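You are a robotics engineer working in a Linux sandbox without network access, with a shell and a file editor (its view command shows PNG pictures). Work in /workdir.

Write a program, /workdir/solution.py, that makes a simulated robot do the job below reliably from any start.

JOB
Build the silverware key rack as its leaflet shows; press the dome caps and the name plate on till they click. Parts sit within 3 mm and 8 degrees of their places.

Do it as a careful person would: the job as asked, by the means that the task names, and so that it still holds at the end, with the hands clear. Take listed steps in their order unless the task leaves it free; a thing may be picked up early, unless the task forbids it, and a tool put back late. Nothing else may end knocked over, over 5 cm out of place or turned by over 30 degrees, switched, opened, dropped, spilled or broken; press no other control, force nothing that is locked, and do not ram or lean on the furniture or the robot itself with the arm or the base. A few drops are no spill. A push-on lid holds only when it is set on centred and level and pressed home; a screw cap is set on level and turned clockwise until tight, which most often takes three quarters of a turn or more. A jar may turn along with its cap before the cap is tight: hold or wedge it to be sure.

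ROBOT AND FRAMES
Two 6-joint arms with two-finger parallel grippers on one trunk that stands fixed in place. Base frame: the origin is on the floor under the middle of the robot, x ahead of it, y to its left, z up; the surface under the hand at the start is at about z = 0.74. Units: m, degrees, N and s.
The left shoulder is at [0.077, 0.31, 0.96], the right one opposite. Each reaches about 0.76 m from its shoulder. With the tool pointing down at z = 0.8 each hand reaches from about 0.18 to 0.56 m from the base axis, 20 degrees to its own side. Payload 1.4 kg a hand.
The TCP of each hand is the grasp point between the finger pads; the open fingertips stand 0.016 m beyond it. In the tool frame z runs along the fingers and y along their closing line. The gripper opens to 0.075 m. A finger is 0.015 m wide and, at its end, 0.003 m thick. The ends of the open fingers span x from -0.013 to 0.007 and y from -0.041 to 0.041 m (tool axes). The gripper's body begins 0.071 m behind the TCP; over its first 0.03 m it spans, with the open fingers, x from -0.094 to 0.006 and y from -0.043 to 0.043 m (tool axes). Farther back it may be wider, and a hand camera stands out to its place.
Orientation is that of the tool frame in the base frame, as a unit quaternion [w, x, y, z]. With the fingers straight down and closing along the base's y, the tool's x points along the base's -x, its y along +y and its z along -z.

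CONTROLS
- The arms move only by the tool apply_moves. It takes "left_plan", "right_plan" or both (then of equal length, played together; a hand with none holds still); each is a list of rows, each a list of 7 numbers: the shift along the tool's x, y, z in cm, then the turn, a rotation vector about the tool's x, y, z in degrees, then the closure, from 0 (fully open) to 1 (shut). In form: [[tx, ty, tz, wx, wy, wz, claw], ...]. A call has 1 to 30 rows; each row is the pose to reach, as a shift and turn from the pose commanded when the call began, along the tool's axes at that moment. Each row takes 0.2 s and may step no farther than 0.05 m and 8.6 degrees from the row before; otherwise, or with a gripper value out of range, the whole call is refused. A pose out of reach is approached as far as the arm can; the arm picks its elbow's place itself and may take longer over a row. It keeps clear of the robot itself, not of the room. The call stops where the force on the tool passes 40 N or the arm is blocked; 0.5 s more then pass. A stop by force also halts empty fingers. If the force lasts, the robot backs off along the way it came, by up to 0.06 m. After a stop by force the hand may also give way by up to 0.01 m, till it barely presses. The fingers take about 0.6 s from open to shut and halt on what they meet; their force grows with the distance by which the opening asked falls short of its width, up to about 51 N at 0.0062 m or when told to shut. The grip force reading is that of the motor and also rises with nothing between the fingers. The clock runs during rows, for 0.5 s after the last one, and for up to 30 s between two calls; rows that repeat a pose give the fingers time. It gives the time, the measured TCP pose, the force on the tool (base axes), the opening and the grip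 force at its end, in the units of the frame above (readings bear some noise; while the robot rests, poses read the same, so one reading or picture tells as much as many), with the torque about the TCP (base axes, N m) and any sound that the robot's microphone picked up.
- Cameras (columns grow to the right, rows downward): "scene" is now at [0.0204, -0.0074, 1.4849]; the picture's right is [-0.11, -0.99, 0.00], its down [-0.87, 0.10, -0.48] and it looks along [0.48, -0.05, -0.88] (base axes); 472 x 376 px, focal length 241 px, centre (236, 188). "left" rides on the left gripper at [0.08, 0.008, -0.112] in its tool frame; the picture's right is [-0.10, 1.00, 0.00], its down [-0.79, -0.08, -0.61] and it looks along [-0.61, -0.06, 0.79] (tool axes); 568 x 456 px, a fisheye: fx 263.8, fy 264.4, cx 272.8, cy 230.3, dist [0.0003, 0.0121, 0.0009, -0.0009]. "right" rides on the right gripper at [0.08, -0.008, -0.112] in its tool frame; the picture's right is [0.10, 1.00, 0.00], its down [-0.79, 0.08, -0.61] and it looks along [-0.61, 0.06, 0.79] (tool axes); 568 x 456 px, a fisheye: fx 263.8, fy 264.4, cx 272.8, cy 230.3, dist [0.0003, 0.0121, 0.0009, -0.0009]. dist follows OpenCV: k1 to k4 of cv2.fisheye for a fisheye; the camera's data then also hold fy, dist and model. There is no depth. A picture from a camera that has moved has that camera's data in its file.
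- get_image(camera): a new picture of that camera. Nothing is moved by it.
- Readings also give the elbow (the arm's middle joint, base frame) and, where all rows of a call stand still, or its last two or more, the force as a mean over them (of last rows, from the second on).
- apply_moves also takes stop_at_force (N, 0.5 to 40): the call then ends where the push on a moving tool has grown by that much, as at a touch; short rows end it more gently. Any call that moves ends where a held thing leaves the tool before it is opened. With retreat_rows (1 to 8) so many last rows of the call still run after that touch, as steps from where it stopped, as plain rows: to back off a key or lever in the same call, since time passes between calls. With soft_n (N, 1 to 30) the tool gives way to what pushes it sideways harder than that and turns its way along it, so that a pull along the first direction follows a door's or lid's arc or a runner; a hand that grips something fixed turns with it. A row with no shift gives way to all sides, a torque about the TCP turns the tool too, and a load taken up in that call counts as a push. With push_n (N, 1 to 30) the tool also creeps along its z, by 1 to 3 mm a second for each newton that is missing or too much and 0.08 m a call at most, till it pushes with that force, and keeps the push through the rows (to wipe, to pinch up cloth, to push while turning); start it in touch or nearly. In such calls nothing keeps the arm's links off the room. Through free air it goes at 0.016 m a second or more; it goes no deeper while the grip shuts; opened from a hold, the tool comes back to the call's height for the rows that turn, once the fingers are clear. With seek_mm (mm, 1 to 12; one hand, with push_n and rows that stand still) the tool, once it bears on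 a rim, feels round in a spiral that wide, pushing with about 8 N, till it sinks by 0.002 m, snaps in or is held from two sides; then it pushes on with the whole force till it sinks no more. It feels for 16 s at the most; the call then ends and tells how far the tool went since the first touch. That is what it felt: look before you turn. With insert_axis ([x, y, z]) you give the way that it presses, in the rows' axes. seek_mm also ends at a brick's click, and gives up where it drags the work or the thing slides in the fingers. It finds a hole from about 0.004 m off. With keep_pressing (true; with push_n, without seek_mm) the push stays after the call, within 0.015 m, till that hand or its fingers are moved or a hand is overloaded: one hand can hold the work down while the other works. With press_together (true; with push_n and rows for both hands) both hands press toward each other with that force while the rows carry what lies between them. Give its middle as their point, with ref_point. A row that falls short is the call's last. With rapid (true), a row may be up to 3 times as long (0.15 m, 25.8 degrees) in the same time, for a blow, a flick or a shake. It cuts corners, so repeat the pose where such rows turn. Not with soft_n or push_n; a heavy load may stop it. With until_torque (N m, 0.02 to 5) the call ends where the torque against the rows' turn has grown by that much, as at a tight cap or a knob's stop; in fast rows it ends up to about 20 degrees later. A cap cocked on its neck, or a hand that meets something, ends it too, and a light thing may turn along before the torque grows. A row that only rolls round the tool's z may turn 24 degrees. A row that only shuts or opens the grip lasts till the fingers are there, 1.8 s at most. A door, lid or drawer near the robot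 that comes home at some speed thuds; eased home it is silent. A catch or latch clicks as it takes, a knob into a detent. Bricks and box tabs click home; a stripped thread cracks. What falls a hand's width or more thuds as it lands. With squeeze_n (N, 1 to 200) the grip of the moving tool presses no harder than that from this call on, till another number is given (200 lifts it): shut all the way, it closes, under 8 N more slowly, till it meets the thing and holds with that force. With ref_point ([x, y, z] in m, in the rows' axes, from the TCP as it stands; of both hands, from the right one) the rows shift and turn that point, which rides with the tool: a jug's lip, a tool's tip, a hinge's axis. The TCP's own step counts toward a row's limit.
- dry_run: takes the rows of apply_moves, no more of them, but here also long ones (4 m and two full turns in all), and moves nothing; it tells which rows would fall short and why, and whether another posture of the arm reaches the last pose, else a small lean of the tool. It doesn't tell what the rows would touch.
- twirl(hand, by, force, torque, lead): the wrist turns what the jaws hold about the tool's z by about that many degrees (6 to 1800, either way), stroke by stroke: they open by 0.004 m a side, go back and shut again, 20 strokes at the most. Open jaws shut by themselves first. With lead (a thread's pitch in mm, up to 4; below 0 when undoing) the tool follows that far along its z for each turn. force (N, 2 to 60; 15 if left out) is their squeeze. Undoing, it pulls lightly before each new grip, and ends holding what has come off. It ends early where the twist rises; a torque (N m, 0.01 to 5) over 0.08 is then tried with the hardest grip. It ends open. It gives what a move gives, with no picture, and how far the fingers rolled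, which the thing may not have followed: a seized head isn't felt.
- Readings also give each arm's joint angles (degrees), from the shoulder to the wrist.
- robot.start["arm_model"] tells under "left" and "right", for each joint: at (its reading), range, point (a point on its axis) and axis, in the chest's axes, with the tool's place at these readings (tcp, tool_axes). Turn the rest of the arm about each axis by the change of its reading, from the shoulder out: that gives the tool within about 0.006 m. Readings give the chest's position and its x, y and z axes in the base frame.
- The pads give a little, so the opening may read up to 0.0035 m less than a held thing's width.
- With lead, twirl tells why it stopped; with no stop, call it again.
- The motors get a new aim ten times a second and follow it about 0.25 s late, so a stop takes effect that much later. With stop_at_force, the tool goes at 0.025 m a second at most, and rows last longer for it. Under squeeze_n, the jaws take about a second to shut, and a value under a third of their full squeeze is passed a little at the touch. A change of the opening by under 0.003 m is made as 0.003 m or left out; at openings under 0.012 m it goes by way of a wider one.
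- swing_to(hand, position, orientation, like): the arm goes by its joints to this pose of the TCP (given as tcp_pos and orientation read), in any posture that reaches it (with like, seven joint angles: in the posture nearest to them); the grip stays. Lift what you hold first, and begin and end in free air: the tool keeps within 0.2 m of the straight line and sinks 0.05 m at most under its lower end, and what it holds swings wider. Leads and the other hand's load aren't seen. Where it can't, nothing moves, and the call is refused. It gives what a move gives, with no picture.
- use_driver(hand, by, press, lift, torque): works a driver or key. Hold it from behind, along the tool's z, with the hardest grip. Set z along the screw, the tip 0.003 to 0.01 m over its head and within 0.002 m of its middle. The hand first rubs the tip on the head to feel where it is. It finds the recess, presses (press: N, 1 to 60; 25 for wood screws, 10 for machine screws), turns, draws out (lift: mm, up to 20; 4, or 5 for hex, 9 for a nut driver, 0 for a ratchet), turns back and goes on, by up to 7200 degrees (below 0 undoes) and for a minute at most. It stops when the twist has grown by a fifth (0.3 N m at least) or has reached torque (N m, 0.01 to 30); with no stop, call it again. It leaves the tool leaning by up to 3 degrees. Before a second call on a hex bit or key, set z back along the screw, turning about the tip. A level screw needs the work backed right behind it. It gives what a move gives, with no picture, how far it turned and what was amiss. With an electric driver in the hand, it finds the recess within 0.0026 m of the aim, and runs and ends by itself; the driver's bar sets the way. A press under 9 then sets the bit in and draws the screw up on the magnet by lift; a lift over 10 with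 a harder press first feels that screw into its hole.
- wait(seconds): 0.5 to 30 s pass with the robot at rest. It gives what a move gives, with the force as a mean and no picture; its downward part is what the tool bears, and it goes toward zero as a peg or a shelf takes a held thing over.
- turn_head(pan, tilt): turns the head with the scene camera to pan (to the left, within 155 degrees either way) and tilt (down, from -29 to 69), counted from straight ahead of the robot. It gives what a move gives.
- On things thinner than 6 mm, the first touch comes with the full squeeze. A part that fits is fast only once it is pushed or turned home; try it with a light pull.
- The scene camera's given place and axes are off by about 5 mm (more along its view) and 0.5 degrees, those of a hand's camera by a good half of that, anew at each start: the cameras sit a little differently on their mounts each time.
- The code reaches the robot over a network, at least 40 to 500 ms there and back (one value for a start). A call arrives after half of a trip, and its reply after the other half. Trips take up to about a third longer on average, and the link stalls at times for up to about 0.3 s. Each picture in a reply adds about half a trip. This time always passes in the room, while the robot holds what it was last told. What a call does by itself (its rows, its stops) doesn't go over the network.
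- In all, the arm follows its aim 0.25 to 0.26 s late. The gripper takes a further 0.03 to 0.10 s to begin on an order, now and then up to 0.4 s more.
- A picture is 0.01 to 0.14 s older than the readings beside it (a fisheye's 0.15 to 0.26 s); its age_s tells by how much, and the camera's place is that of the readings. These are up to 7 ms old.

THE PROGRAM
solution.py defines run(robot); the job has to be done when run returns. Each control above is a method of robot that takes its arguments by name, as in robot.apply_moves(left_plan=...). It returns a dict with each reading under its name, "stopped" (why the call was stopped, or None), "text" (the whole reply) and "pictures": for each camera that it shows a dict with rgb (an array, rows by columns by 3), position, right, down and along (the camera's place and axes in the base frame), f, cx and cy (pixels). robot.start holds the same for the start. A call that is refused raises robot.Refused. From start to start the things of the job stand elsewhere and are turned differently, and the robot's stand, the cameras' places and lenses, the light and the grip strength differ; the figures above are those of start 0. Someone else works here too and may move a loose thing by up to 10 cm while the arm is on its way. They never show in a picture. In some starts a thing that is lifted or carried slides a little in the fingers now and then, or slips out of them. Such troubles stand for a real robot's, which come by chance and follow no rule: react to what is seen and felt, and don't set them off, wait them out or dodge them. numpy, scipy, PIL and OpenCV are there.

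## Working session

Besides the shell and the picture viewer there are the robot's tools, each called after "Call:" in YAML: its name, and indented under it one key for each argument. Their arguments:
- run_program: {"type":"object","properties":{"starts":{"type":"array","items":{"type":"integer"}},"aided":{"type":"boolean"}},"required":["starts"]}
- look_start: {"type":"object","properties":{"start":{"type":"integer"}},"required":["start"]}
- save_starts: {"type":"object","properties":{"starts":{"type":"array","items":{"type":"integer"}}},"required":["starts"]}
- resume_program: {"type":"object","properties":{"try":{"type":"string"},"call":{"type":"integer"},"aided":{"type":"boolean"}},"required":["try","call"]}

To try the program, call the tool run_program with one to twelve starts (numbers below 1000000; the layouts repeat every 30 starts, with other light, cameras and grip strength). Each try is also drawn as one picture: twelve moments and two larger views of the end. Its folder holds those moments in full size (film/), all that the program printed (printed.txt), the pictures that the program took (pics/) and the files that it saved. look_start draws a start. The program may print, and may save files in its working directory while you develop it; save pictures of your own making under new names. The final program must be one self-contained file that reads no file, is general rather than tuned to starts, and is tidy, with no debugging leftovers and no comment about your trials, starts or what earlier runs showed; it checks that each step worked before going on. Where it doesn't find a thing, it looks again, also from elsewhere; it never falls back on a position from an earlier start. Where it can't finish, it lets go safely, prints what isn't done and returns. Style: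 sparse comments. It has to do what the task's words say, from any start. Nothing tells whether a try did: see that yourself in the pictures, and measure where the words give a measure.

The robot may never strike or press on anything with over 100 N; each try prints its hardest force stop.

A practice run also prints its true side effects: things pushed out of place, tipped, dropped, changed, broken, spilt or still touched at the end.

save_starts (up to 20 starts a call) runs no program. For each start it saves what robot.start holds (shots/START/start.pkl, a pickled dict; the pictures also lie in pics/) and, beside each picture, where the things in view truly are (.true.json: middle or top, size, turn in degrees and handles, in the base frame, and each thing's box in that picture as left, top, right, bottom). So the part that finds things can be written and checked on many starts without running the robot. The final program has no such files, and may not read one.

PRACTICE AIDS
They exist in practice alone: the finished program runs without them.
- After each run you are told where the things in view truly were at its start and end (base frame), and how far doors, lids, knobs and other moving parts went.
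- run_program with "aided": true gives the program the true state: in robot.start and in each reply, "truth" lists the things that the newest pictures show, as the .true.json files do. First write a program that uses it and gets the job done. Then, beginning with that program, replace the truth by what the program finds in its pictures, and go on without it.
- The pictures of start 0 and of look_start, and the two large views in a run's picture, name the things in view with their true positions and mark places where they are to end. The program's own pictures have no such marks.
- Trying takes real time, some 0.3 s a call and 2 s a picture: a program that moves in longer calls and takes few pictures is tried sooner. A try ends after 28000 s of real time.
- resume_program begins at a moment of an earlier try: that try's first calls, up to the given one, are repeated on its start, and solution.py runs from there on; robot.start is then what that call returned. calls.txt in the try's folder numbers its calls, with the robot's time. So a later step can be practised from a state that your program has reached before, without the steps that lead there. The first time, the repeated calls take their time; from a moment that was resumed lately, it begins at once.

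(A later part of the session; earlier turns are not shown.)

```bash
cd /workdir; cat dev/v0.py dev/k2.py dev/pf.py dev/t2.py dev/mont.py
```

```text
import numpy as np, cv2, json, pickle
from scipy.spatial.transform import Rotation as Rot
from scipy.ndimage import map_coordinates, gaussian_filter
def T_(R=np.eye(3),p=(0,0,0)):
    T=np.eye(4);T[:3,:3]=R;T[:3,3]=p;return T
def rz(d): return Rot.from_euler('z',d,degrees=True).as_matrix()
def ap(T,P): return np.asarray(P)@T[:3,:3].T+T[:3,3]
def twist(x): return T_(Rot.from_rotvec(x[3:]).as_matrix(),x[:3])
inv=np.linalg.inv
class View:
    def __init__(s,pic):
        s.rgb=pic['rgb'].astype(np.float32); s.f=np.array([pic['f'],pic.get('fy',pic['f'])]); s.c=np.array([pic['cx'],pic['cy']])-0.5
        s.k=pic.get('dist'); R=Rot.from_matrix(np.array([pic['right'],pic['down'],pic['along']]).T).as_matrix()
        s.T=T_(R,pic['position']); s.T0=s.T.copy()
    def px(s,P):
        P=np.asarray(P)
        if s.k is None: return P[...,:2]/P[...,2:]*s.f+s.c
        r=np.hypot(P[...,0],P[...,1])+1e-12; t=np.arctan2(r,P[...,2]); t2=t*t; k=s.k
        return P[...,:2]*(t*(1+t2*(k[0]+t2*(k[1]+t2*(k[2]+t2*k[3]))))/r)[...,None]*s.f+s.c
    def proj(s,P): return s.px(ap(inv(s.T),P))
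    def ray(s,uv):
        m=(np.asarray(uv,float)-s.c)/s.f
        if s.k is None: d=np.concatenate([m,np.ones_like(m[...,:1])],-1); return d/np.linalg.norm(d,axis=-1,keepdims=True)
        r=np.linalg.norm(m,axis=-1)+1e-12;t=r.copy();k=s.k
        for _ in range(6):
            t2=t*t;t=r/(1+t2*(k[0]+t2*(k[1]+t2*(k[2]+t2*k[3]))))
        return np.concatenate([m*(np.sin(t)/r)[...,None],np.cos(t)[...,None]],-1)
    def at(s,img,uv):
        sh=uv.shape[:-1]; m=uv.reshape(-1,uv.shape[-2],2).astype(np.float32)
        return cv2.remap(img,m[...,0],m[...,1],cv2.INTER_CUBIC,borderMode=cv2.BORDER_REPLICATE).reshape(sh+img.shape[2:])
def box_edges(size,eye,step=0.004):
    a,b,h=size[0]/2,size[1]/2,size[2]
    C=np.array([[a,-b,0],[a,b,0],[-a,b,0],[-a,-b,0.]])
    P=[];D=[]
    for i in range(4):
        p,q=C[i],C[(i+1)%4];L=np.linalg.norm(q-p);d=(q-p)/L;n=np.array([d[1],-d[0],0])
        t=np.arange(step,L-step/2,step)
        z=-h if (eye-p)@n>0 else 0
        P.append(p+t[:,None]*d+[0,0,z]);D.append(np.tile(d,(len(t),1)))
    return np.vstack(P),np.vstack(D)
def fit_box(v,Tw,size,mask):
    Tc=inv(v.T)@Tw
    g=cv2.GaussianBlur(v.rgb,(0,0),0.8)+4
    A=np.log(g[...,0]/g[...,1]).astype(np.float32)
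    for L,sig in [(36,12),(30,8),(20,5),(10,3),(5,1.5),(3,0.7),(3,0.5),(3,.5)]:
        P,D=box_edges(size,inv(Tc)[:3,3])
        u=v.px(ap(Tc,P));t=v.px(ap(Tc,P+1e-4*D))-u;t/=np.linalg.norm(t,axis=1)[:,None];n=np.c_[-t[:,1],t[:,0]]
        s=np.arange(-L-3,L+3.01,0.5)
        U=u[:,None]+s[None,:,None]*n[:,None]
        a=v.at(A,U); m=v.at(mask,U)>0.5
        a=np.clip(a,-0.05,0.2)
        sc=(a[:,:-12]-a[:,12:]+a[:,3:-9]-a[:,9:-3]+a[:,5:-7]-a[:,7:-5])*(m[:,:-12]&m[:,12:]); ss=s[6:-6]
        j=(sc*np.exp(-0.5*(ss/L)**2)).argmax(1); ok=sc[np.arange(len(j)),j]>0.25; d=ss[j]
        if L<=5:
            s2=np.arange(-3,3.01,0.25); c=v.at(v.rgb,u[:,None]+(d[:,None]+s2)[...,None]*n[:,None])
            dc=c[:,:4].mean(1)-c[:,-4:].mean(1); pr=np.einsum('nsc,nc->ns',c,dc); gr=np.maximum(pr[:,:-1]-pr[:,1:],0)**2+1e-9
            d=d+(gr*(s2[1:]-0.125)).sum(1)/gr.sum(1)
        tgt=(u*n).sum(1)+d
        for it in range(4):
            r=tgt-(v.px(ap(Tc,P))*n).sum(1)
            J=np.stack([((v.px(ap(Tc@twist(np.eye(6)[k]*1e-5),P))-v.px(ap(Tc,P)))*n).sum(1)/1e-5 for k in range(6)],1)
            w=ok/(1+(r/sig)**2)**2
            x=np.linalg.solve(J.T@(J*w[:,None])+np.diag([1e4]*3+[3e2]*3)*sig**2,J.T@(w*r))
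            Tc=Tc@twist(x)
    v.T=Tw@inv(Tc)
    good=w>0.3
    return good.sum(),np.sqrt((r[good]**2).mean()),u[good]
def hand_mask(v,hand):
    m=np.zeros(v.rgb.shape[:2],np.uint8);cv2.circle(m,(int(v.c[0]),int(v.c[1])),290,1,-1)
    poly={'left':[(203,198),(212,205),(214,340),(336,335),(328,190),(338,188),(420,270),(445,320),(380,456),(170,456),(110,310),(140,265)],
          'right':[(204,188),(213,195),(205,330),(330,345),(336,200),(346,200),(410,275),(432,325),(380,456),(150,456),(95,305),(125,262)]}[hand]
    cv2.fillPoly(m,[np.array(poly)],0)
    return m.astype(np.float32)
SIZES={'plank':(0.29,0.13,0.018),'hook board':(0.25,0.13,0.008),'trim board':(0.2,0.13,0.008)}
def boardT(truth,name):
    t=[x for x in truth if x['name'].endswith(name)][0]
    return T_(rz(t['yaw']),[t['centre'][0],t['centre'][1],0.74+SIZES[name][2]])
import numpy as np
from scipy.spatial.transform import Rotation as Rot
from v0 import T_,inv,twist
Q0=np.radians([0,0,90,0,90,0])
class Kin:
    def __init__(s, m, chest):
        idx=[0,1,3,4,5,6]
        s.at=np.radians(np.array(m['at'])[idx]); s.rng=np.radians(np.array(m['range'])[idx])
        s.pt=np.array(m['point'])[idx]+chest; s.ax=np.array(m['axis'])[idx]
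        s.ax/=np.linalg.norm(s.ax,axis=1)[:,None]
        s.T0=T_(Rot.from_matrix(np.array(m['tool_axes']).T).as_matrix(),np.array(m['tcp'])+chest)
    def fk(s,q,jac=False):
        R=np.eye(3);t=np.zeros(3);A=[];P=[]
        rs=Rot.from_rotvec(s.ax*(q-s.at)[:,None]).as_matrix()
        for a,p,r in zip(s.ax,s.pt,rs):
            A.append(R@a);P.append(R@p+t)
            t=t+R@(p-r@p);R=R@r
        T=T_(R,t)@s.T0
        if jac:
            A=np.array(A);P=np.array(P)
            return T,np.vstack([np.cross(A,T[:3,3]-P).T,A.T]),P
        return T
    def ik(s,T,q):
        q=q.copy()
        for i in range(60):
            C,J,_=s.fk(q,True)
            e=np.r_[T[:3,3]-C[:3,3],0.2*Rot.from_matrix(T[:3,:3]@C[:3,:3].T).as_rotvec()]
            if np.linalg.norm(e)<1e-5: break
            J[3:]*=0.2
            dq=np.linalg.solve(J.T@J+1e-5*np.eye(6),J.T@e)
            dq*=min(1,0.4/np.abs(dq).max())
            q=np.clip(q+dq,s.rng[:,0],s.rng[:,1])
        return q,np.linalg.norm(e)
def qT(r,h):
    w,x,y,z=r[h+'_orientation'];return T_(Rot.from_quat([x,y,z,w]).as_matrix(),r[h+'_tcp_pos'])
def jq(r,h): return np.radians(np.array(r[h+'_joint angles'])[[0,1,3,4,5,6]])
D=np.diag([-1.,1,-1])
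def pose(hand,p,lean,roll=0,side=0):
    sy=0.3 if hand=='left' else -0.3
    az=np.arctan2(p[1]-sy,p[0]-0.06)
    return T_(Rot.from_euler('z',az).as_matrix()@Rot.from_euler('yx',[-lean,side],degrees=True).as_matrix()@Rot.from_euler('z',roll,degrees=True).as_matrix()@D,p)
from v0 import *
from scipy.optimize import least_squares
np.set_printoptions(suppress=True,linewidth=200,precision=2)
def search(v,u,n,L):
    if not hasattr(v,'sm'): v.sm=cv2.GaussianBlur(v.rgb,(0,0),0.6)
    s=np.arange(-L-1,L+1.01,0.25)
    c=v.at(v.sm,u[:,None]+s[None,:,None]*n[:,None])
    g=np.linalg.norm(c[:,4:]-c[:,:-4],axis=-1); s=s[2:-2]
    pk=(g[:,1:-1]>=g[:,2:])&(g[:,1:-1]>g[:,:-2])
    sc=np.sqrt(g[:,1:-1])*pk*np.exp(-0.5*(s[1:-1]/L)**2*2)
    j=sc.argmax(1)+1;i=np.arange(len(j))
    a,b,cc=g[i,j-1],g[i,j],g[i,j+1]
    return s[j]+0.25*np.clip(0.5*(a-cc)/np.minimum(a-2*b+cc,-1e-6),-1,1),b*(sc.max(1)>0)
def pfit(model,x,views,sched=(4,3,2,2,1.5,1.5),prior=None,gmin=6):
    x=np.array(x,float);x0=x.copy()
    for L in sched:
        obs=[]
        for k,v in enumerate(views):
            P,D,W=model(x,k,v)
            u=v.proj(P);t=v.proj(P+1e-4*D)-u;t/=np.linalg.norm(t,axis=1)[:,None];n=np.c_[-t[:,1],t[:,0]]
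            d,g=search(v,u,n,L); m=v.at(hand_mask(v,v.r['hand']),u[None])[0]>0.5
            m&=(u[:,1]>3)
            obs.append((n,(u*n).sum(1)+d,W*m*np.clip(g/gmin-1,0,1)))
        def f(x): return np.concatenate([((v.proj(model(x,k,v)[0])*n).sum(1)-t)*w for k,(v,(n,t,w)) in enumerate(zip(views,obs))]+[(x-x0)*(0.1 if prior is None else prior)])
        r=least_squares(f,x,loss='cauchy',f_scale=L/4,max_nfev=15);x=r.x
    print('med',np.median(np.abs(r.fun[r.fun!=0])))
    return x
def overlay(model,x,views,out='/tmp/a.png',size=300,cols=6,half=None):
    ims=[]
    for k,v in enumerate(views):
        u=v.proj(model(x,k,v)[0]);c=(u.min(0)+u.max(0))/2;h=half or (u.max(0)-u.min(0)).max()/2+5;s=size/2/h
        M=np.array([[s,0,size/2-s*c[0]],[0,s,size/2-s*c[1]]])
        im=np.clip(cv2.warpAffine(v.rgb*1.3,M,(size,size),flags=cv2.INTER_CUBIC),0,255).astype(np.uint8)
        for p in u@M[:,:2].T+M[:,2]: cv2.circle(im,(int(round(p[0])),int(round(p[1]))),0,(0,0,255),-1)
        ims.append(im)
    while len(ims)%cols: ims.append(ims[0]*0)
    cv2.imwrite(out,np.vstack([np.hstack(ims[i:i+cols]) for i in range(0,len(ims),cols)])[...,::-1])
from v0 import *
V=pickle.load(open('V.pkl','rb'))
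def ortho(v,T,xr,yr,res):
    X,Y=np.meshgrid(np.arange(*xr,res),np.arange(yr[1],yr[0],-res))
    u=v.proj(ap(T,np.stack([X,Y,0*X],-1))).astype(np.float32)
    return cv2.remap(v.rgb,u[...,0],u[...,1],cv2.INTER_CUBIC)
def grid(im,xr,yr,res,st=0.01):
    im=np.clip(im,0,255).astype(np.uint8).copy()
    for x in np.arange(np.ceil(xr[0]/st)*st,xr[1],st):
        for y in np.arange(np.ceil(yr[0]/st)*st,yr[1],st):
            cv2.drawMarker(im,(int(round((x-xr[0])/res)),int(round((yr[1]-y)/res))),(255,0,0) if abs(x)<1e-6 or abs(y)<1e-6 else (0,0,255),cv2.MARKER_CROSS,7)
    return im
if __name__=='__main__':
    ims=[]
    for i,c,yaw in [(1,(0.536,0.371),104),(3,(0.536,0.371),104),(1,(0.545,0.277),-92),(5,(0.545,0.277),-92),(1,(0.539,0.217),-92),(5,(0.539,0.217),-92)]:
        xr=(-0.025,0.025);yr=(-0.06,0.06)
        ims.append(grid(ortho(V[i],T_(rz(yaw),[*c,0.7505]),xr,yr,1/6000),xr,yr,1/6000))
    cv2.imwrite('/tmp/a.png',np.hstack(ims)[...,::-1])
import sys
from PIL import Image, ImageDraw
def mont(files,out,cols=3,crop=None,scale=1.0):
    ims=[]
    for f in files:
        im=Image.open(f).convert('RGB')
        if crop: im=im.crop(crop)
        if scale!=1: im=im.resize((int(im.width*scale),int(im.height*scale)),Image.BICUBIC)
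        ImageDraw.Draw(im).text((3,3),f.split('/')[-1][:-4],fill=(255,255,0))
        ims.append(im)
    w=max(i.width for i in ims);h=max(i.height for i in ims)
    W=Image.new('RGB',(w*min(cols,len(ims)),h*((len(ims)+cols-1)//cols)))
    for k,im in enumerate(ims): W.paste(im,((k%cols)*w,(k//cols)*h))
    W.save(out)
if __name__=='__main__':
    import argparse,glob
    a=argparse.ArgumentParser();a.add_argument('dir');a.add_argument('ids',nargs='+');a.add_argument('-c',type=int,default=3);a.add_argument('-s',type=float,default=1);a.add_argument('-k',default=None);a.add_argument('-o',default='/tmp/a.png')
    a=a.parse_args()
    fs=[]
    for i in a.ids: fs+=sorted(glob.glob(f'{a.dir}/pics/{int(i):03d}_*.png')) if i.isdigit() else sorted(glob.glob(f'{a.dir}/{i}'))
    mont(fs,a.o,a.c,tuple(map(int,a.k.split(','))) if a.k else None,a.s)
```

View /workdir/start0/pics/000_scene.png

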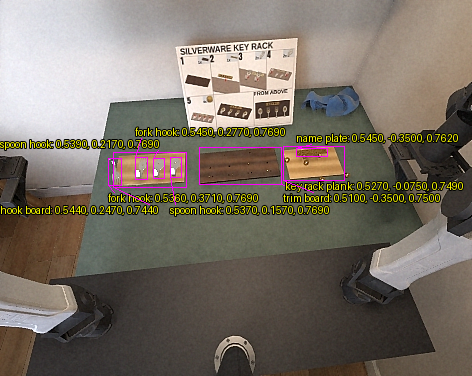

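```bash
cd /workdir; ls runs/005_start4/pics | head -5; python3 dev/mont.py runs/005_start4 1 2 3 4 6 8 -c 3 -o /tmp/a.png;  python3 dev/mont.py runs/005_start4 18 22 40 79 80 82 -c 3 -o /tmp/b.png; cat dev/t8.py dev/t11.py dev/t7.py
```

```text
000_left.json
000_left.png
000_right.json
000_right.png
000_scene.json
from pf import *
V4=pickle.load(open('V4.pkl','rb'));V10=pickle.load(open('V10.pkl','rb'))
# fork
items=[(V4,(0.529,0.282),-81),(V10,(0.543,0.267),-96),(V10,(0.549,0.327),-96)]
views=[];own=[]
for j,(V,c,y) in enumerate(items):
    for i in (0,1,2,3,8,9): views.append(V[i]);own.append(j)
NP=11
def model(x,k,v):
    a,b,yc,rh,pitch,yr,yt,w0,w1,w2,_=x[:NP]; j=own[k]; d=x[NP+3*j:NP+3*j+3];t=2.3
    V,c,y=items[j]; T=T_(rz(y),[*c,0.748])@T_(rz(d[2]),[d[0]/1e3,0.0165+d[1]/1e3,0])
    P=[];D=[]
    an=np.radians(np.r_[np.arange(180,246,8),np.arange(296,361,8)]); P.append(np.c_[a*np.cos(an),yc+b*np.sin(an),an*0+t]);D.append(np.c_[-a*np.sin(an),b*np.cos(an),an*0]/20)
    an=np.radians(np.arange(0,360,30)); P.append(np.c_[rh*np.cos(an),rh*np.sin(an),an*0+t]);D.append(-np.c_[-np.sin(an),np.cos(an),an*0])
    ys=np.linspace(-26,-46,6)
    for s in(-1,1): P.append(np.c_[ys*0+s*3.6,ys,ys*0+t]);D.append(np.tile([0,s,0],(6,1)))
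    ys=np.linspace(0,5,3)
    for s in(-1,1): P.append(np.c_[ys*0+s*a,ys,ys*0+t]);D.append(np.tile([0,s,0],(3,1)))
    ys=np.linspace(11,29,6);hw=np.interp(ys,[11,20,29],[w0,w1,w2])
    for xx in (-1.5,-.5,.5,1.5):
        for s in(-1,1): P.append(np.c_[xx*pitch+s*hw,ys,ys*0+t]);D.append(np.tile([0,s,0],(6,1)))
        P.append([[xx*pitch,yt,t]]);D.append([[-1,0,0]])
    for xx in (-1,0,1): P.append([[xx*pitch,yr,t]]);D.append([[-1,0,0]])
    P=np.vstack(P);D=np.vstack(D)
    return ap(T,P/1e3),D@T[:3,:3].T,np.ones(len(P))
x=np.r_[13.3,18,-4,3.7,7.1,8,33,2.6,2.3,1.4,0,np.zeros(9)]
x=pfit(model,x,views,(3,2,2,1.5,1.5))
print(dict(zip('a,b,yc,rh,pitch,yr,yt,w0,w1,w2'.split(','),x.round(2).tolist())),x[NP:])
overlay(model,x,views[:6],'/tmp/a1.png')
# pins
views=[V[i] for V in (V4,V10) for i in range(18,30)];Ts=[T_(rz(-93),[0.465,-0.063,0.758])]*12+[T_(rz(-93),[0.465,-0.085,0.758])]*12
def cyl(c,r,h,eye):
    a0=np.arctan2(eye[1]-c[1],eye[0]-c[0]);an=a0+np.radians(np.arange(0,360,45))
    P=[np.c_[c[0]+r*np.cos(an),c[1]+r*np.sin(an),an*0+h]];D=[np.c_[-np.sin(an),np.cos(an),an*0]];W=[(np.cos(an-a0)<0.1)*1.]
    for s in(-1,1):
        a=a0+s*np.pi/2;P.append([[c[0]+r*np.cos(a),c[1]+r*np.sin(a),z*h] for z in(0.3,0.6)]);D.append([[0,0,1]]*2);W.append([1,1])
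    return np.vstack(P),np.vstack(D),np.concatenate(W)
def model(x,k,v):
    p,ys,rs,hs,g,yg,rg,hg,xp,yp,rp,hp=x;T=Ts[k];eye=ap(inv(T),v.T[:3,3])*1e3;o=[]
    for i in(-1.5,-.5,.5,1.5):
        o.append(cyl((i*p,ys),rs,hs,eye))
        for s in(-1,1):o.append(cyl((i*p+s*g,yg),rg,hg,eye))
    for s in(-1,1):o.append(cyl((s*xp,yp),rp,hp,eye))
    P,D,W=[np.concatenate(z) for z in zip(*o)]
    return ap(T,P/1e3),D@T[:3,:3].T,W
x=pfit(model,[70,-5,2.7,7.5,6.5,-45,1.5,6,48,47,1.8,4],views,(3,2,2,1.5,1.5),gmin=3)
print(dict(zip('p,ys,rs,hs,g,yg,rg,hg,xp,yp,rp,hp'.split(','),x.round(2).tolist())))
def one(i0): return lambda xx,k,v: [z[i0*12:i0*12+12] for z in model(xx,k,v)]
overlay(one(6),x,views[:12],'/tmp/a2.png',150,12,12);overlay(one(7),x,views[:12],'/tmp/a3.png',150,12,12);overlay(one(13),x,views[:12],'/tmp/a4.png',150,12,12)
# cap
items=[(V4,(0.548,-0.254,0.748),0,(78,81,82)),(V4,(0.546,-0.463,0.74),0,(78,81,82)),(V4,(0.589,-0.244,0.74),0,(78,81)),(V4,(0.417,-0.432,0.754),1,(78,79,80,81,82))]
views=[];own=[]
for j,it in enumerate(items):
    for i in it[3]: views.append(it[0][i]);own.append(j)
def model(x,k,v):
    r,hc,hd=x[:3];j=own[k];_,c,fl,_=items[j];T=T_(np.diag([1,-1,-1]) if fl else np.eye(3),np.array(c)+np.r_[x[3+2*j:5+2*j],0]/1e3)
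    eye=ap(inv(T),v.T[:3,3])*1e3;w=eye-[0,0,7];w/=np.linalg.norm(w)
    e1=np.cross(w,[0,0,1]);e1/=np.linalg.norm(e1);e2=np.cross(w,e1);an=np.radians(np.arange(5,360,10));N=np.cos(an)[:,None]*e1+np.sin(an)[:,None]*e2
    A=np.array([r,r,hd]);top=N*A*A/np.linalg.norm(N*A,axis=1)[:,None]+[0,0,hc];b=N*[1,1,0];b=b*r/np.linalg.norm(b,axis=1)[:,None]
    P=np.where(N[:,2:]>0,top,b);D=np.cross(w,N)
    return ap(T,P/1e3),D@T[:3,:3].T,np.ones(len(P))
x=pfit(model,np.r_[9,10,4,np.zeros(8)],views,(4,3,2,2,1.5),gmin=3);print(x)
overlay(model,x,views[:12],'/tmp/a5.png',150,12)
from t2 import ortho,grid
ims=[]
for V,i in((V4,81),(V4,82),(V10,81)):
    xr=(-0.06,0.06);yr=(-0.03,0.03);ims.append(grid(ortho(V[i],T_(rz(-90),[0.545,-0.35,0.764]),xr,yr,1/5000),xr,yr,1/5000)[:300,:600,::-1])
cv2.imwrite('/tmp/a.png',np.vstack([cv2.imread(f'/tmp/a{i}.png') for i in range(1,6)]+[np.hstack(ims)]))
from pf import *
from k2 import qT
import pf
pf.hand_mask=lambda v,h:np.ones(v.rgb.shape[:2],np.float32)
views=[];own=[];Ws=[]
def nominal(h):
    s=1 if h=='left' else -1
    return T_(Rot.from_matrix(np.array([[-.098*s,.995,0],[-.787,-.077*s,-.6122],[-.6094,-.060*s,.7907]]).T).as_matrix(),[0.0797,0.008*s,-0.111])
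Ms={'left':[],'right':[]}
cam=0
for st in (4,10):
    V=pickle.load(open(f'V{st}.pkl','rb'))
    for ids in ((10,11,12,13,14,15,0,3,7),(83,84,85,86,87,88,17,78,81)):
        for i in ids:
            v=V[i];h=v.r['hand'];Ms[h].append(inv(qT(v.r,h))@v.T0);v.T=np.eye(4);v.h=h;v.w=v.r[h+'_grip_width']*1e3;views.append(v);own.append(cam)
        cam+=1
for st in range(11,30):
    s=pickle.load(open(f'../shots/{st}/start.pkl','rb'))
    for h in('left','right'):
        v=View(s['pictures'][h]);Ms[h].append(inv(qT(s,h))@v.T0);v.T=np.eye(4);v.h=h;v.w=75;v.r={'hand':h};views.append(v);own.append(cam);cam+=1
for h in Ms: print(np.mean(Ms[h],0).round(5)*100,np.std(Ms[h],0).max())
NP=20
def model(x,k,v):
    A=np.array([[x[0],x[1],11],[x[2],x[3],-10],[x[4],x[5],-38]])
    B=np.array([[x[6],x[7],14],[x[8],x[9],0],[x[10],x[11],-12],[x[12],x[13],-30],[x[14],x[15],-48]])
    tip=np.array([[x[16],x[17],16]])
    P=[];D=[];W=[]
    for s in(-1,1):
        f=lambda Q:(Q+[0,v.w/2,0])*[1,s,1]
        for L,w in((A,float(v.w>15)),(B,1)):
            for a,b in zip(f(L),f(L)[1:]):
                t=np.array([.125,.375,.625,.875]);P.append(a+t[:,None]*(b-a));D.append(np.tile((b-a)/np.linalg.norm(b-a),(4,1)));W+=[w]*4
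        P.append(f(tip));D.append([[0,1,0]]);W.append(3)
    P=np.vstack(P)/1e3-x[NP+3*own[k]:NP+3*own[k]+3]/1e3;M=inv(nominal(v.h))
    return ap(M,P),np.vstack(D)@M[:3,:3].T,np.array(W)
x=np.r_[-12,0,-26,0,-44,0,4,3,5,6.5,6,11,6,21,6,30,2,1.5,0,0,np.zeros(3*cam)]
pr=np.r_[np.full(NP,0.02),np.full(3*cam,0.08)]
import scipy.optimize as so
def ls(f,x,**k):
    from scipy.sparse import lil_matrix
    n=[len(model(x,i,v)[0]) for i,v in enumerate(views)];S=lil_matrix((sum(n)+len(x),len(x)),dtype=int);o=0
    for i,m in enumerate(n): S[o:o+m,:NP]=1;S[o:o+m,NP+3*own[i]:NP+3*own[i]+3]=1;o+=m
    for i in range(len(x)):S[o+i,i]=1
    return so.least_squares(f,x,jac_sparsity=S,**k)
pf.least_squares=ls
x=pfit(model,x,views,(14,12,8,6,4,3,2,2),prior=pr,gmin=3)
d=x[NP:].reshape(-1,3);print(x[:NP],'\n',d[:4],'\n',d.mean(0),d.std(0))
overlay(model,x,views[:60:5],size=450,cols=4)
from pf import *
V4=pickle.load(open('V4.pkl','rb'));V10=pickle.load(open('V10.pkl','rb'))
items=[(V4,(0.535,0.223),-81),(V4,(0.545,0.164),-81),(V10,(0.533,0.208),-97),(V10,(0.526,0.148),-96)]
views=[];own=[]
for j,(V,c,y) in enumerate(items):
    for i in (0,1,3,5,7,8,9): views.append(V[i]);own.append(j)
NP=17
def model(x,k,v):
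    t,a,b,yc,rh,wn,y0,R,th,Ls,w1,w2,w3,w4,w5,_,_=x[:NP]; j=own[k]; d=x[NP+3*j:NP+3*j+3]
    V,c,y=items[j]; T=T_(rz(y),[*c,0.748])@T_(rz(d[2]),[d[0]/1e3,0.0195+d[1]/1e3,0]); eye=ap(inv(T),v.T[:3,3])*1e3
    P=[];D=[];W=[]
    an=np.radians(np.arange(-70,251,8)); P.append(np.c_[a*np.cos(an),yc+b*np.sin(an),an*0+t]);D.append(np.c_[-a*np.sin(an),b*np.cos(an),an*0]/20)
    an=np.radians(np.arange(0,360,30)); P.append(np.c_[rh*np.cos(an),rh*np.sin(an),an*0+t]);D.append(-np.c_[-np.sin(an),np.cos(an),an*0])
    ys=np.linspace(-31,-46,6)
    for s in(-1,1): P.append(np.c_[ys*0+s*wn,ys,ys*0+t]);D.append(np.tile([0,s,0],(6,1)))
    ph=np.r_[np.linspace(0.1,1,12),np.ones(6)]*np.radians(th); ex=np.r_[np.zeros(12),np.linspace(1/6,1,6)]*Ls
    tg=np.c_[ph*0,-np.cos(ph),np.sin(ph)];nn=np.c_[ph*0,np.sin(ph),np.cos(ph)]
    C=np.array([0,-y0,R+t/2])-R*nn+ex[:,None]*tg
    hw=np.interp(np.arange(18),[0,5,9,13,15,17],[wn,w1,w2,w3,w4,w5])
    sd=np.sign(((eye-C)*nn).sum(1))[:,None]
    for s in(-1,1): P.append(C+sd*nn*t/2+s*hw[:,None]*[1,0,0]);D.append(-s*tg*sd)
    xs=np.linspace(-3,3,4);P.append(C[-1]+sd[-1]*nn[-1]*t/2+xs[:,None]*[1,0,0]);D.append(np.tile([1,0,0],(4,1)))
    P=np.vstack(P);D=np.vstack(D)
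    return ap(T,P/1e3),D@T[:3,:3].T,np.ones(len(P))
x=np.r_[2.5,18.5,28,-1,3.75,4,48,17,130,17,5,6,7,7,5,0,0,np.zeros(12)]
x=pfit(model,x,views,(5,4,3,3,2,2,1.5))
print(dict(zip('t,a,b,yc,rh,wn,y0,R,th,Ls,w1,w2,w3,w4,w5'.split(','),x.round(2).tolist())),x[NP:])
overlay(model,x,views[:18])
```

View /tmp/a.png

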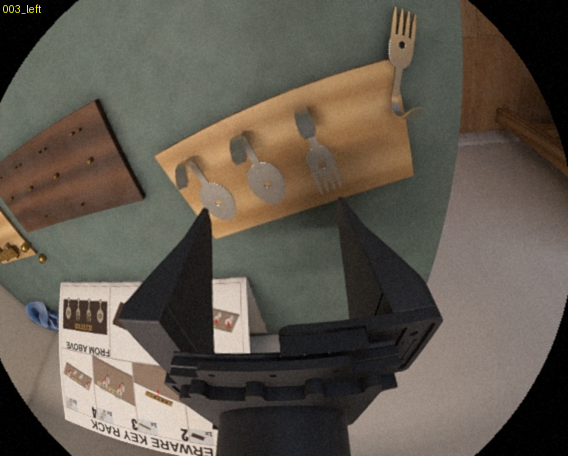

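View /tmp/b.png

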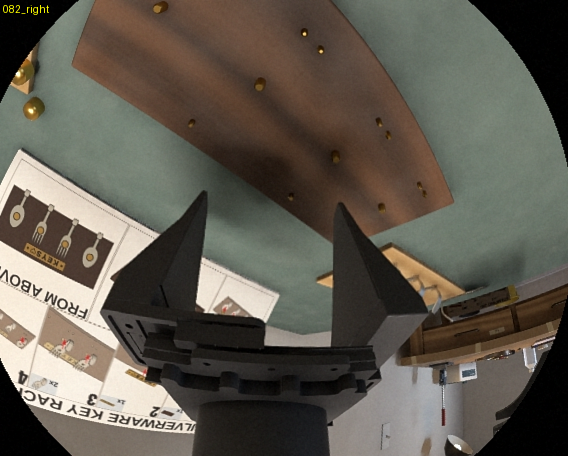

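```bash
cd /workdir; cat > /tmp/v.py <<'E'
import sys; sys.path.insert(0,'/workdir/dev')
from v0 import *
V=pickle.load(open('/workdir/dev/V4.pkl','rb'))
def m(ids,out):
    ims=[V[i].rgb.astype(np.uint8) for i in ids]
    cv2.imwrite(out,np.vstack([np.hstack(ims[i:i+3]) for i in range(0,len(ims),3)])[...,::-1])
m([0,1,2,5,7,9],'/tmp/a.png'); m([78,79,80,81,82,22],'/tmp/b.png')
for i in [0,1,2,5,7,9,78,79,80,81,82,22]: print(i,V[i].r[V[i].r['hand']+'_tcp_pos'],V[i].T[:3,3].round(3),V[i].T[:3,2].round(2))
E
python3 /tmp/v.py
```

```text
0 [0.4993, 0.2484, 0.8818] [0.406 0.271 0.982] [ 0.67 -0.18 -0.72]
1 [0.4965, 0.2489, 0.8406] [0.465 0.17  0.958] [ 0.2   0.56 -0.8 ]
2 [0.4968, 0.2514, 0.8405] [0.511 0.334 0.952] [-0.1  -0.63 -0.77]
5 [0.5016, 0.0958, 0.8399] [0.48  0.107 0.976] [ 0.09 -0.15 -0.98]
7 [0.5164, 0.2236, 0.8463] [0.462 0.215 0.986] [ 0.35  0.1  -0.93]
9 [0.5191, 0.2927, 0.8437] [0.469 0.278 0.983] [ 0.32  0.15 -0.94]
78 [0.4611, -0.3815, 0.8425] [ 0.376 -0.379  0.957] [ 0.61  0.   -0.79]
79 [0.463, -0.4306, 0.7902] [ 0.379 -0.422  0.905] [ 0.6  -0.05 -0.8 ]
80 [0.4374, -0.4262, 0.7823] [ 0.313 -0.401  0.844] [ 0.89 -0.14 -0.43]
81 [0.5008, -0.347, 0.8246] [ 0.495 -0.419  0.94 ] [ 0.07  0.6  -0.8 ]
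82 [0.5012, -0.3512, 0.8248] [ 0.467 -0.258  0.93 ] [ 0.2  -0.64 -0.74]
22 [0.4805, -0.051, 0.8149] [ 0.396 -0.127  0.9  ] [ 0.66  0.52 -0.55]
```

View /tmp/a.png

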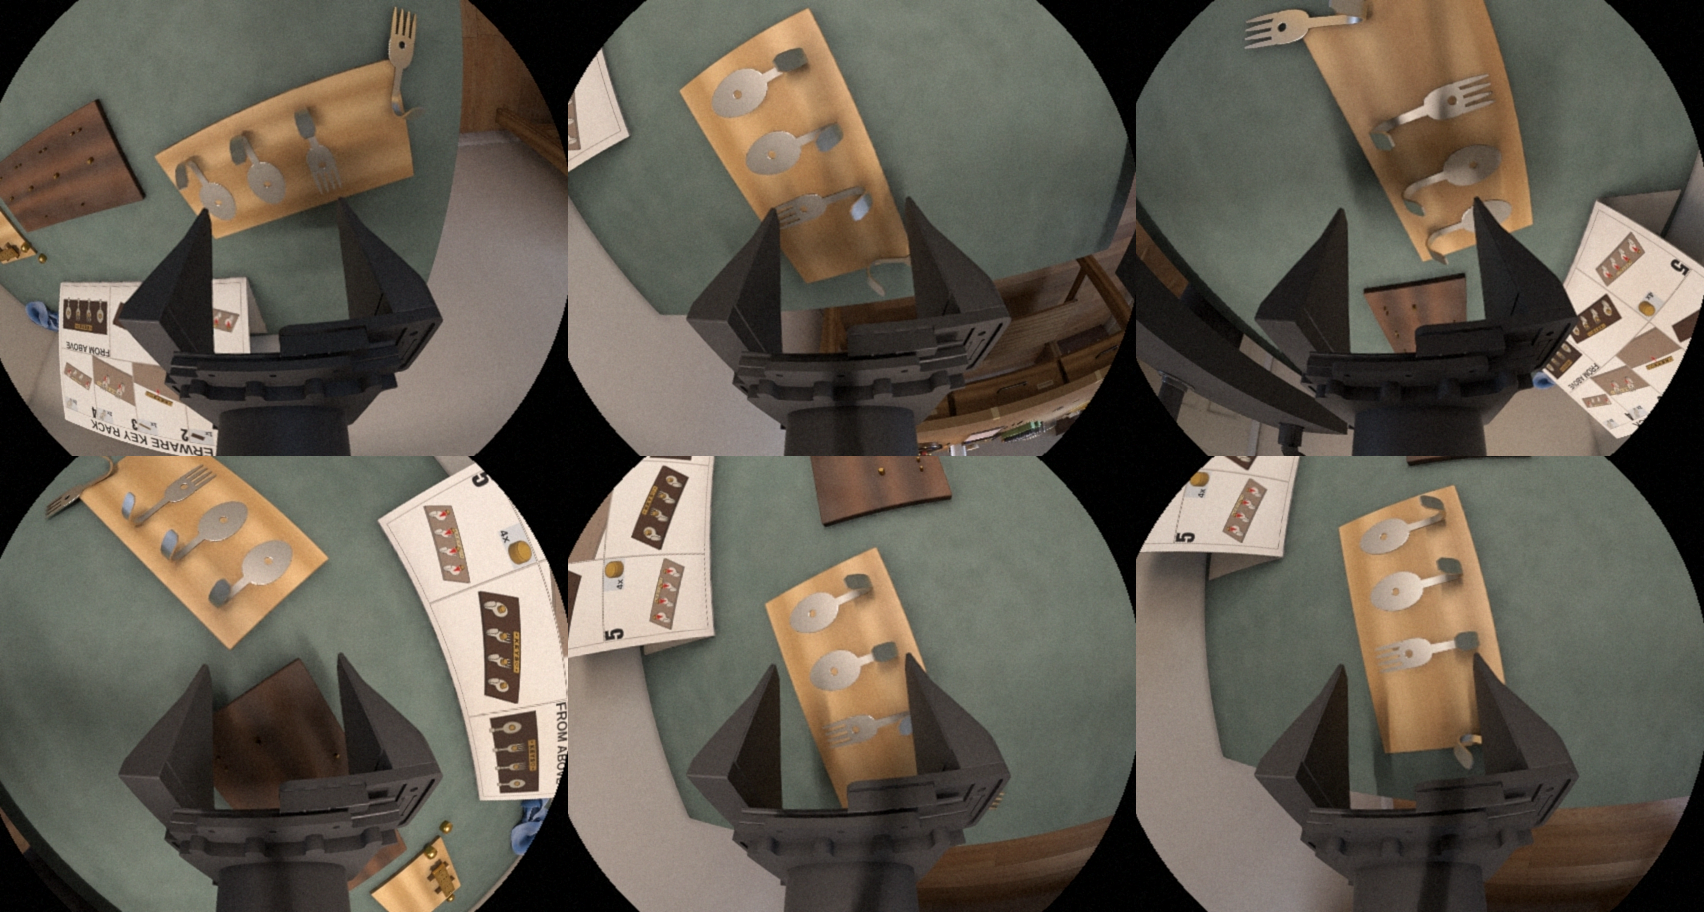

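View /tmp/b.png

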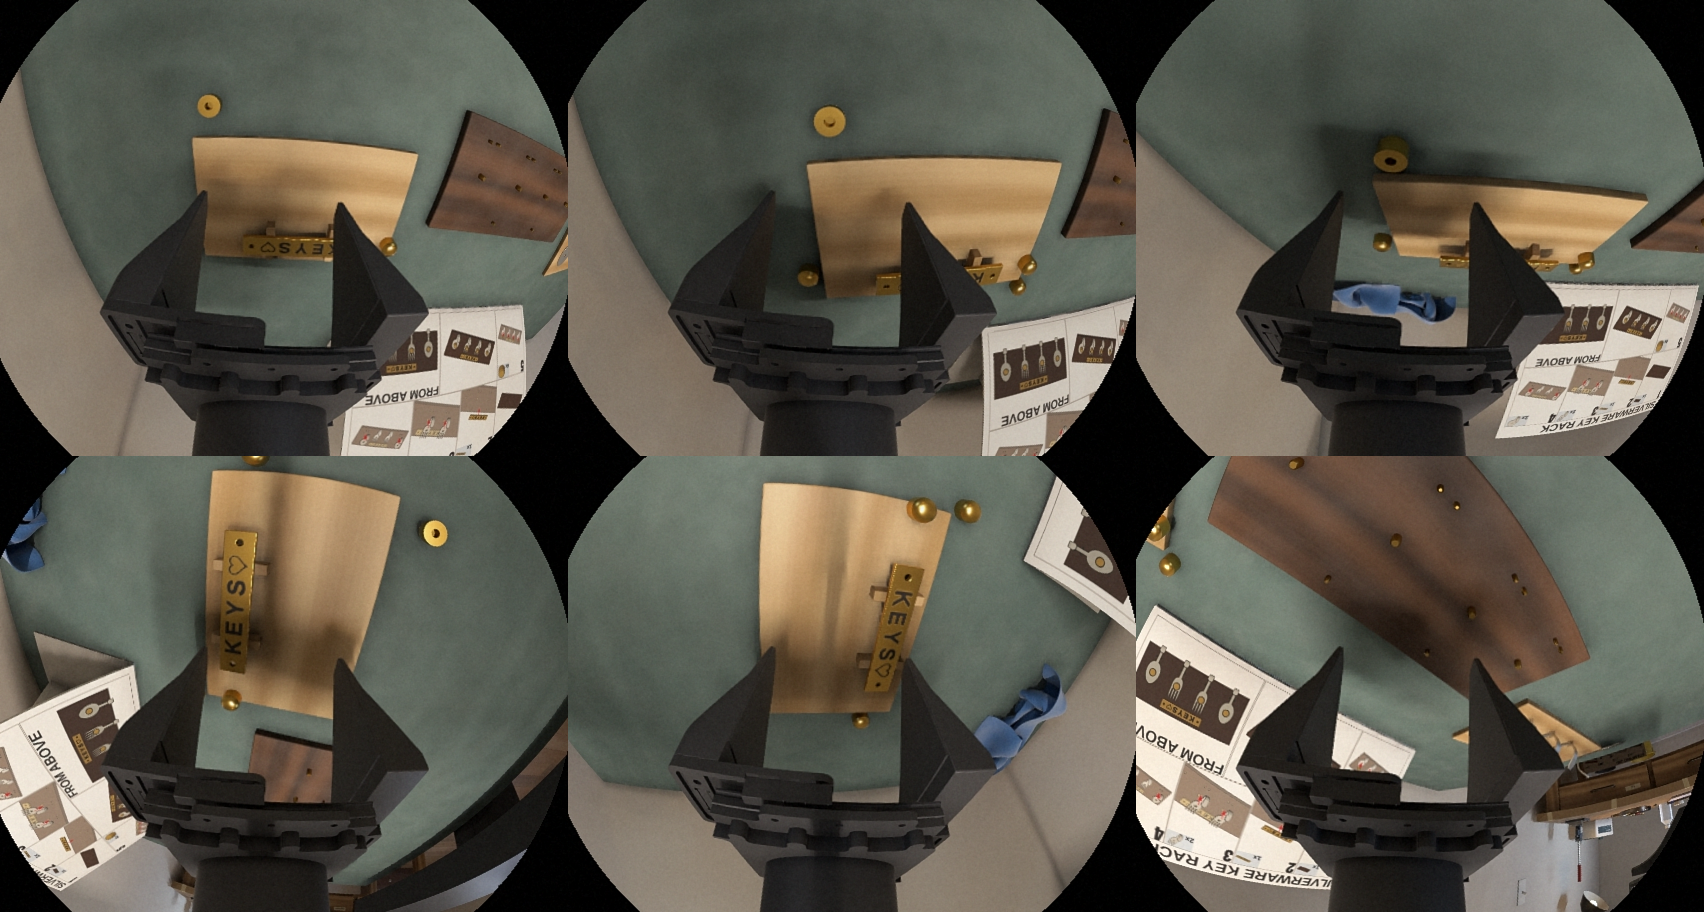

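```bash
cd /workdir; cat > /tmp/v.py <<'E'
import sys; sys.path.insert(0,'/workdir/dev')
from v0 import *
s=pickle.load(open('/workdir/shots/0/start.pkl','rb'))
print(s.keys()); print(s['arm_model']['left']); print({k:v for k,v in s['pictures']['left'].items() if k!='rgb'})
V=pickle.load(open('/workdir/dev/V4.pkl','rb'))
print(V[3].r.get('text'))
for st in range(30):
    th={}
    for c in ('scene',):
        t=json.load(open(f'/workdir/shots/{st}/pics/000_{c}.true.json'))['things']
    o=[]
    for x in t:
        n=x['name']; c=x['centre']
        if 'cap' in n: o.append('c(%.2f,%.2f,%d)'%(c[0],c[1],x.get('tilt',0)))
        elif 'board' in n or 'plank' in n: o.append('%s(%.2f,%.2f,%d)'%(n[0].upper(),c[0],c[1],x['yaw']))
        elif 'hook' in n:
            if x.get('tilt',0)>3 or not -112<x['yaw']<-70: o.append('%s(%.2f,%.2f,%d,%d)'%(n[0],c[0],c[1],x['yaw'],x.get('tilt',0)))
        elif 'plate' in n: o.append('p(%.2f,%.2f,%d)'%(c[0],c[1],x['yaw']))
        else: o.append('%s(%.2f,%.2f,%d)'%(n[:4],c[0],c[1],x['yaw']))
    print(st,' '.join(sorted(o)))
print([x for x in t if 'leaf' in x['name']])
E
python3 /tmp/v.py; head -20 runs/005_start4/calls.txt | cut -c1-250
```

```text
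dict_keys(['stopped', 'text', 'clock', 'left_tcp_pos', 'left_orientation', 'left_wrist_force', 'left_moment', 'left_grip_width', 'left_gripper_force', 'left_joint angles', 'left_elbow', 'right_tcp_pos', 'right_orientation', 'right_wrist_force', 'right_moment', 'right_grip_width', 'right_gripper_force', 'right_joint angles', 'right_elbow', 'chest position', 'chest axes', 'head pan, tilt', 'pictures', 'arm_model'])
{'at': [-30.07, 5.82, 0.0, 90.44, 83.56, 90.54, -29.42], 'range': [[-148.0, 173.0], [-88.0, 118.0], [0.0, 0.0], [2.0, 175.0], [-88.0, 88.0], [2.0, 178.0], [-118.0, 118.0]], 'point': [[0.06, 0.3, -0.0409], [0.0773, 0.31, 0.0], [0.0773, 0.31, 0.0], [0.1005, 0.3234, 0.2626], [0.3169, 0.4487, 0.2955], [0.3513, 0.4687, 0.2217], [0.317, 0.4492, 0.1862]], 'axis': [[0.0, 0.0, -1.0], [-0.5011, 0.8654, 0.0], [0.0, 0.0, 0.0], [-0.5011, 0.8654, 0.0], [-0.5011, 0.8654, 0.0], [0.8654, 0.5011, 0.003], [0.0021, -0.0097, 1.0]], 'slides': [False, False, False, False, False, False, False], 'tcp': [0.2727, 0.45, 0.0553], 'tool_axes': [[-0.9999, -0.0114, 0.002], [-0.0114, 0.9999, 0.0097], [-0.0021, 0.0097, -1.0]]}
{'position': array([0.1934, 0.4551, 1.1263]), 'right': array([0.0862, 0.9962, 0.0111]), 'down': array([ 0.7892, -0.0751,  0.6094]), 'along': array([ 0.608 , -0.0438, -0.7927]), 'f': 263.8, 'cx': 272.8, 'cy': 230.3, 'fy': 264.4, 'dist': array([ 0.0003,  0.0121,  0.0009, -0.0009]), 'model': 'fisheye', 'age_s': 0.254}
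clock: 12.8
left_tcp_pos: [0.4983, 0.2487, 0.8323]
left_orientation: [0.246, 0.062, 0.967, -0.016]
left_wrist_force: [6.0, -0.2, -1.5]
left_mean force: [6.6, -0.71, -0.97]
left_moment: [0.01, 0.07, -0.07]
left_grip_width: 0.075
left_gripper_force: 0.1
left_joint angles: [6.6, 28.8, 0.0, 105.2, 17.6, 89.6, -0.6]
left_elbow: [0.206, 0.283, 1.1911]
right_tcp_pos: [0.3041, -0.5507, 0.9568]
right_orientation: [0.003, 0.007, 1.0, -0.009]
right_wrist_force: [0.3, 0.6, -0.1]
right_mean force: [-0.12, -0.1, -0.08]
right_moment: [-0.01, 0.02, 0.02]
right_grip_width: 0.075
right_gripper_force: 0.0
right_joint angles: [-40.8, 23.7, 0.0, 81.0, 74.4, 90.6, -40.0]
right_elbow: [0.1559, -0.3829, 1.2018]
chest position: [0.0001, 0.0001, 0.96]
chest axes: [[1.0, 0.0, 0.0], [0.0, 1.0, 0.0], [0.0, 0.0, 1.0]]
head pan, tilt: [-1.8, 49.9]
0 H(0.54,0.25,-92) K(0.53,-0.07,-90) T(0.51,-0.35,-90) c(0.43,-0.36,0) c(0.44,-0.46,31) c(0.51,-0.32,0) c(0.52,-0.26,0) f(0.54,0.37,104,0) p(0.55,-0.35,-90)
1 H(0.51,0.33,-85) K(0.51,-0.01,-86) T(0.50,-0.32,-84) c(0.46,-0.23,0) c(0.47,-0.35,0) c(0.52,-0.40,0) c(0.56,-0.41,0) p(0.54,-0.31,-84)
2 H(0.52,0.24,-94) K(0.48,-0.07,-90) T(0.51,-0.35,-90) c(0.45,-0.39,0) c(0.48,-0.26,0) c(0.57,-0.24,35) c(0.59,-0.35,0) f(0.58,0.36,-21,0) p(0.55,-0.35,-90)
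3 H(0.52,0.34,-94) K(0.46,0.04,-25) T(0.51,-0.25,-90) c(0.43,-0.33,29) c(0.50,-0.14,32) c(0.57,-0.15,0) c(0.59,-0.20,0) p(0.55,-0.25,-90)
4 H(0.53,0.25,-81) K(0.47,-0.06,-93) T(0.51,-0.35,-90) c(0.42,-0.43,180) c(0.55,-0.25,0) c(0.55,-0.46,0) c(0.59,-0.24,0) f(0.45,0.38,73,12) p(0.55,-0.35,-90)
5 H(0.56,0.31,-85) K(0.52,0.04,-7) T(0.56,-0.30,-90) c(0.48,-0.37,0) c(0.54,-0.34,0) c(0.55,-0.42,180) c(0.59,-0.19,0) p(0.59,-0.30,-90)
6 H(0.51,0.34,-90) K(0.46,0.02,10) T(0.51,-0.25,-90) c(0.43,-0.19,0) c(0.46,-0.36,0) c(0.59,-0.21,0) c(0.60,-0.34,146) p(0.55,-0.25,-90) s(0.59,0.20,93,19)
7 H(0.54,0.37,-108) K(0.57,0.05,89) T(0.51,-0.25,-90) c(0.43,-0.35,0) c(0.48,-0.14,0) c(0.49,-0.24,0) c(0.50,-0.36,0) p(0.55,-0.25,-90)
8 H(0.51,0.38,-85) K(0.48,0.10,-12) T(0.51,-0.20,-90) c(0.43,-0.11,32) c(0.48,-0.25,0) c(0.51,-0.31,0) c(0.53,-0.07,180) f(0.53,0.53,102,23) p(0.55,-0.20,-90)
9 H(0.52,0.41,-79) K(0.51,0.06,170) T(0.51,-0.20,-90) c(0.44,-0.09,30) c(0.49,-0.24,0) c(0.52,-0.09,0) c(0.59,-0.18,0) p(0.55,-0.20,-90)
10 H(0.54,0.24,-96) K(0.47,-0.09,-93) T(0.51,-0.35,-90) c(0.41,-0.27,180) c(0.58,-0.24,0) c(0.58,-0.43,34) c(0.59,-0.38,0) p(0.55,-0.35,-90)
11 H(0.52,0.21,-95) K(0.50,-0.12,-180) T(0.51,-0.35,-90) c(0.42,-0.43,180) c(0.43,-0.39,0) c(0.46,-0.26,0) c(0.58,-0.40,28) f(0.60,0.19,4,22) p(0.55,-0.35,-90)
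12 H(0.52,0.32,-86) K(0.48,0.03,-11) T(0.51,-0.25,-90) c(0.42,-0.17,180) c(0.49,-0.16,0) c(0.49,-0.21,0) c(0.53,-0.17,0) p(0.55,-0.25,-90)
13 H(0.56,0.36,-84) K(0.54,0.04,39) T(0.57,-0.26,-91) c(0.48,-0.36,0) c(0.49,-0.28,0) c(0.54,-0.32,0) c(0.57,-0.24,0) f(0.50,0.47,111,0) p(0.60,-0.26,-91)
14 H(0.58,0.26,-90) K(0.49,-0.12,-168) T(0.52,-0.37,-94) c(0.46,-0.25,0) c(0.48,-0.31,0) c(0.51,-0.45,0) c(0.52,-0.28,0) p(0.56,-0.37,-94) s(0.58,0.11,-86,14)
15 H(0.53,0.24,-94) K(0.51,-0.04,-174) T(0.51,-0.34,-91) c(0.43,-0.40,0) c(0.44,-0.31,31) c(0.48,-0.26,0) c(0.48,-0.46,0) p(0.55,-0.34,-91)
16 H(0.53,0.28,-105) K(0.57,-0.06,-85) T(0.51,-0.35,-90) c(0.40,-0.34,0) c(0.46,-0.46,0) c(0.50,-0.42,0) c(0.51,-0.24,0) p(0.55,-0.35,-90)
17 H(0.53,0.36,-89) K(0.50,-0.01,163) T(0.51,-0.25,-90) c(0.46,-0.30,0) c(0.50,-0.35,0) c(0.56,-0.15,0) c(0.59,-0.36,0) p(0.55,-0.25,-90)
18 H(0.52,0.31,-89) K(0.50,0.02,136) T(0.51,-0.25,-90) c(0.43,-0.35,0) c(0.50,-0.28,0) c(0.58,-0.16,30) c(0.59,-0.32,0) f(0.45,0.43,-105,14) f(0.66,0.47,5,0) p(0.55,-0.25,-90)
19 H(0.51,0.25,-88) K(0.47,-0.06,178) T(0.51,-0.35,-90) c(0.48,-0.37,0) c(0.49,-0.29,0) c(0.50,-0.46,0) c(0.59,-0.42,0) f(0.44,0.37,-104,16) f(0.61,0.30,85,90) p(0.55,-0.35,-90)
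20 H(0.52,0.43,-90) K(0.47,0.08,-88) T(0.51,-0.20,-90) c(0.46,-0.19,0) c(0.51,-0.11,0) c(0.51,-0.20,0) c(0.59,-0.17,0) p(0.55,-0.20,-90)
21 H(0.52,0.24,-94) K(0.50,-0.01,9) T(0.51,-0.30,-90) c(0.43,-0.29,0) c(0.46,-0.17,180) c(0.46,-0.33,0) c(0.49,-0.28,0) p(0.55,-0.30,-90)
22 H(0.54,0.47,-74) K(0.46,0.15,-26) T(0.50,-0.13,-91) c(0.44,-0.18,0) c(0.44,-0.26,180) c(0.46,-0.10,0) c(0.52,-0.04,0) f(0.51,0.57,83,0) p(0.54,-0.13,-91)
23 H(0.57,0.34,-82) K(0.47,-0.01,-3) T(0.51,-0.25,-90) c(0.50,-0.20,0) c(0.52,-0.34,0) c(0.58,-0.19,32) c(0.59,-0.34,0) f(0.53,0.48,-61,12) p(0.55,-0.25,-90)
24 H(0.52,0.37,-93) K(0.50,0.10,-171) T(0.51,-0.17,-95) c(0.47,-0.20,0) c(0.50,-0.30,180) c(0.56,-0.31,0) c(0.58,-0.09,0) f(0.59,0.49,-13,0) p(0.55,-0.18,-95)
25 H(0.53,0.26,-75) K(0.47,-0.06,137) T(0.51,-0.35,-90) c(0.43,-0.30,0) c(0.54,-0.46,0) c(0.59,-0.27,0) c(0.59,-0.33,0) p(0.55,-0.35,-90)
26 H(0.57,0.35,-102) K(0.49,0.04,174) T(0.51,-0.25,-90) c(0.43,-0.19,0) c(0.45,-0.34,0) c(0.53,-0.33,0) c(0.59,-0.25,29) p(0.55,-0.25,-90)
27 H(0.56,0.29,-104) K(0.47,-0.02,164) T(0.51,-0.30,-90) c(0.41,-0.24,180) c(0.44,-0.41,0) c(0.52,-0.42,180) c(0.59,-0.40,0) p(0.55,-0.30,-90)
28 H(0.54,0.24,-108) K(0.47,-0.03,14) T(0.50,-0.29,-90) c(0.45,-0.35,0) c(0.51,-0.37,0) c(0.59,-0.25,0) c(0.64,-0.31,0) p(0.54,-0.29,-90)
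29 H(0.51,0.34,-90) K(0.48,0.02,6) T(0.51,-0.23,-96) c(0.44,-0.36,0) c(0.45,-0.29,0) c(0.55,-0.15,0) c(0.55,-0.36,0) f(0.49,0.47,-118,18) p(0.54,-0.23,-96) s(0.56,0.20,-5,12)
[]
1 1.5 s swing_to
2 2.8 s wait
3 3.0 s get_image
4 4.6 s swing_to
5 5.9 s wait
6 6.2 s get_image
7 8.3 s swing_to
8 9.6 s wait
9 9.8 s get_image
10 11.4 s swing_to
11 12.8 s wait
12 13.0 s get_image
13 14.6 s swing_to
14 15.9 s wait
15 16.1 s get_image
16 18.2 s swing_to
17 19.5 s wait
18 19.7 s get_image
19 21.0 s swing_to
20 22.4 s wait
```

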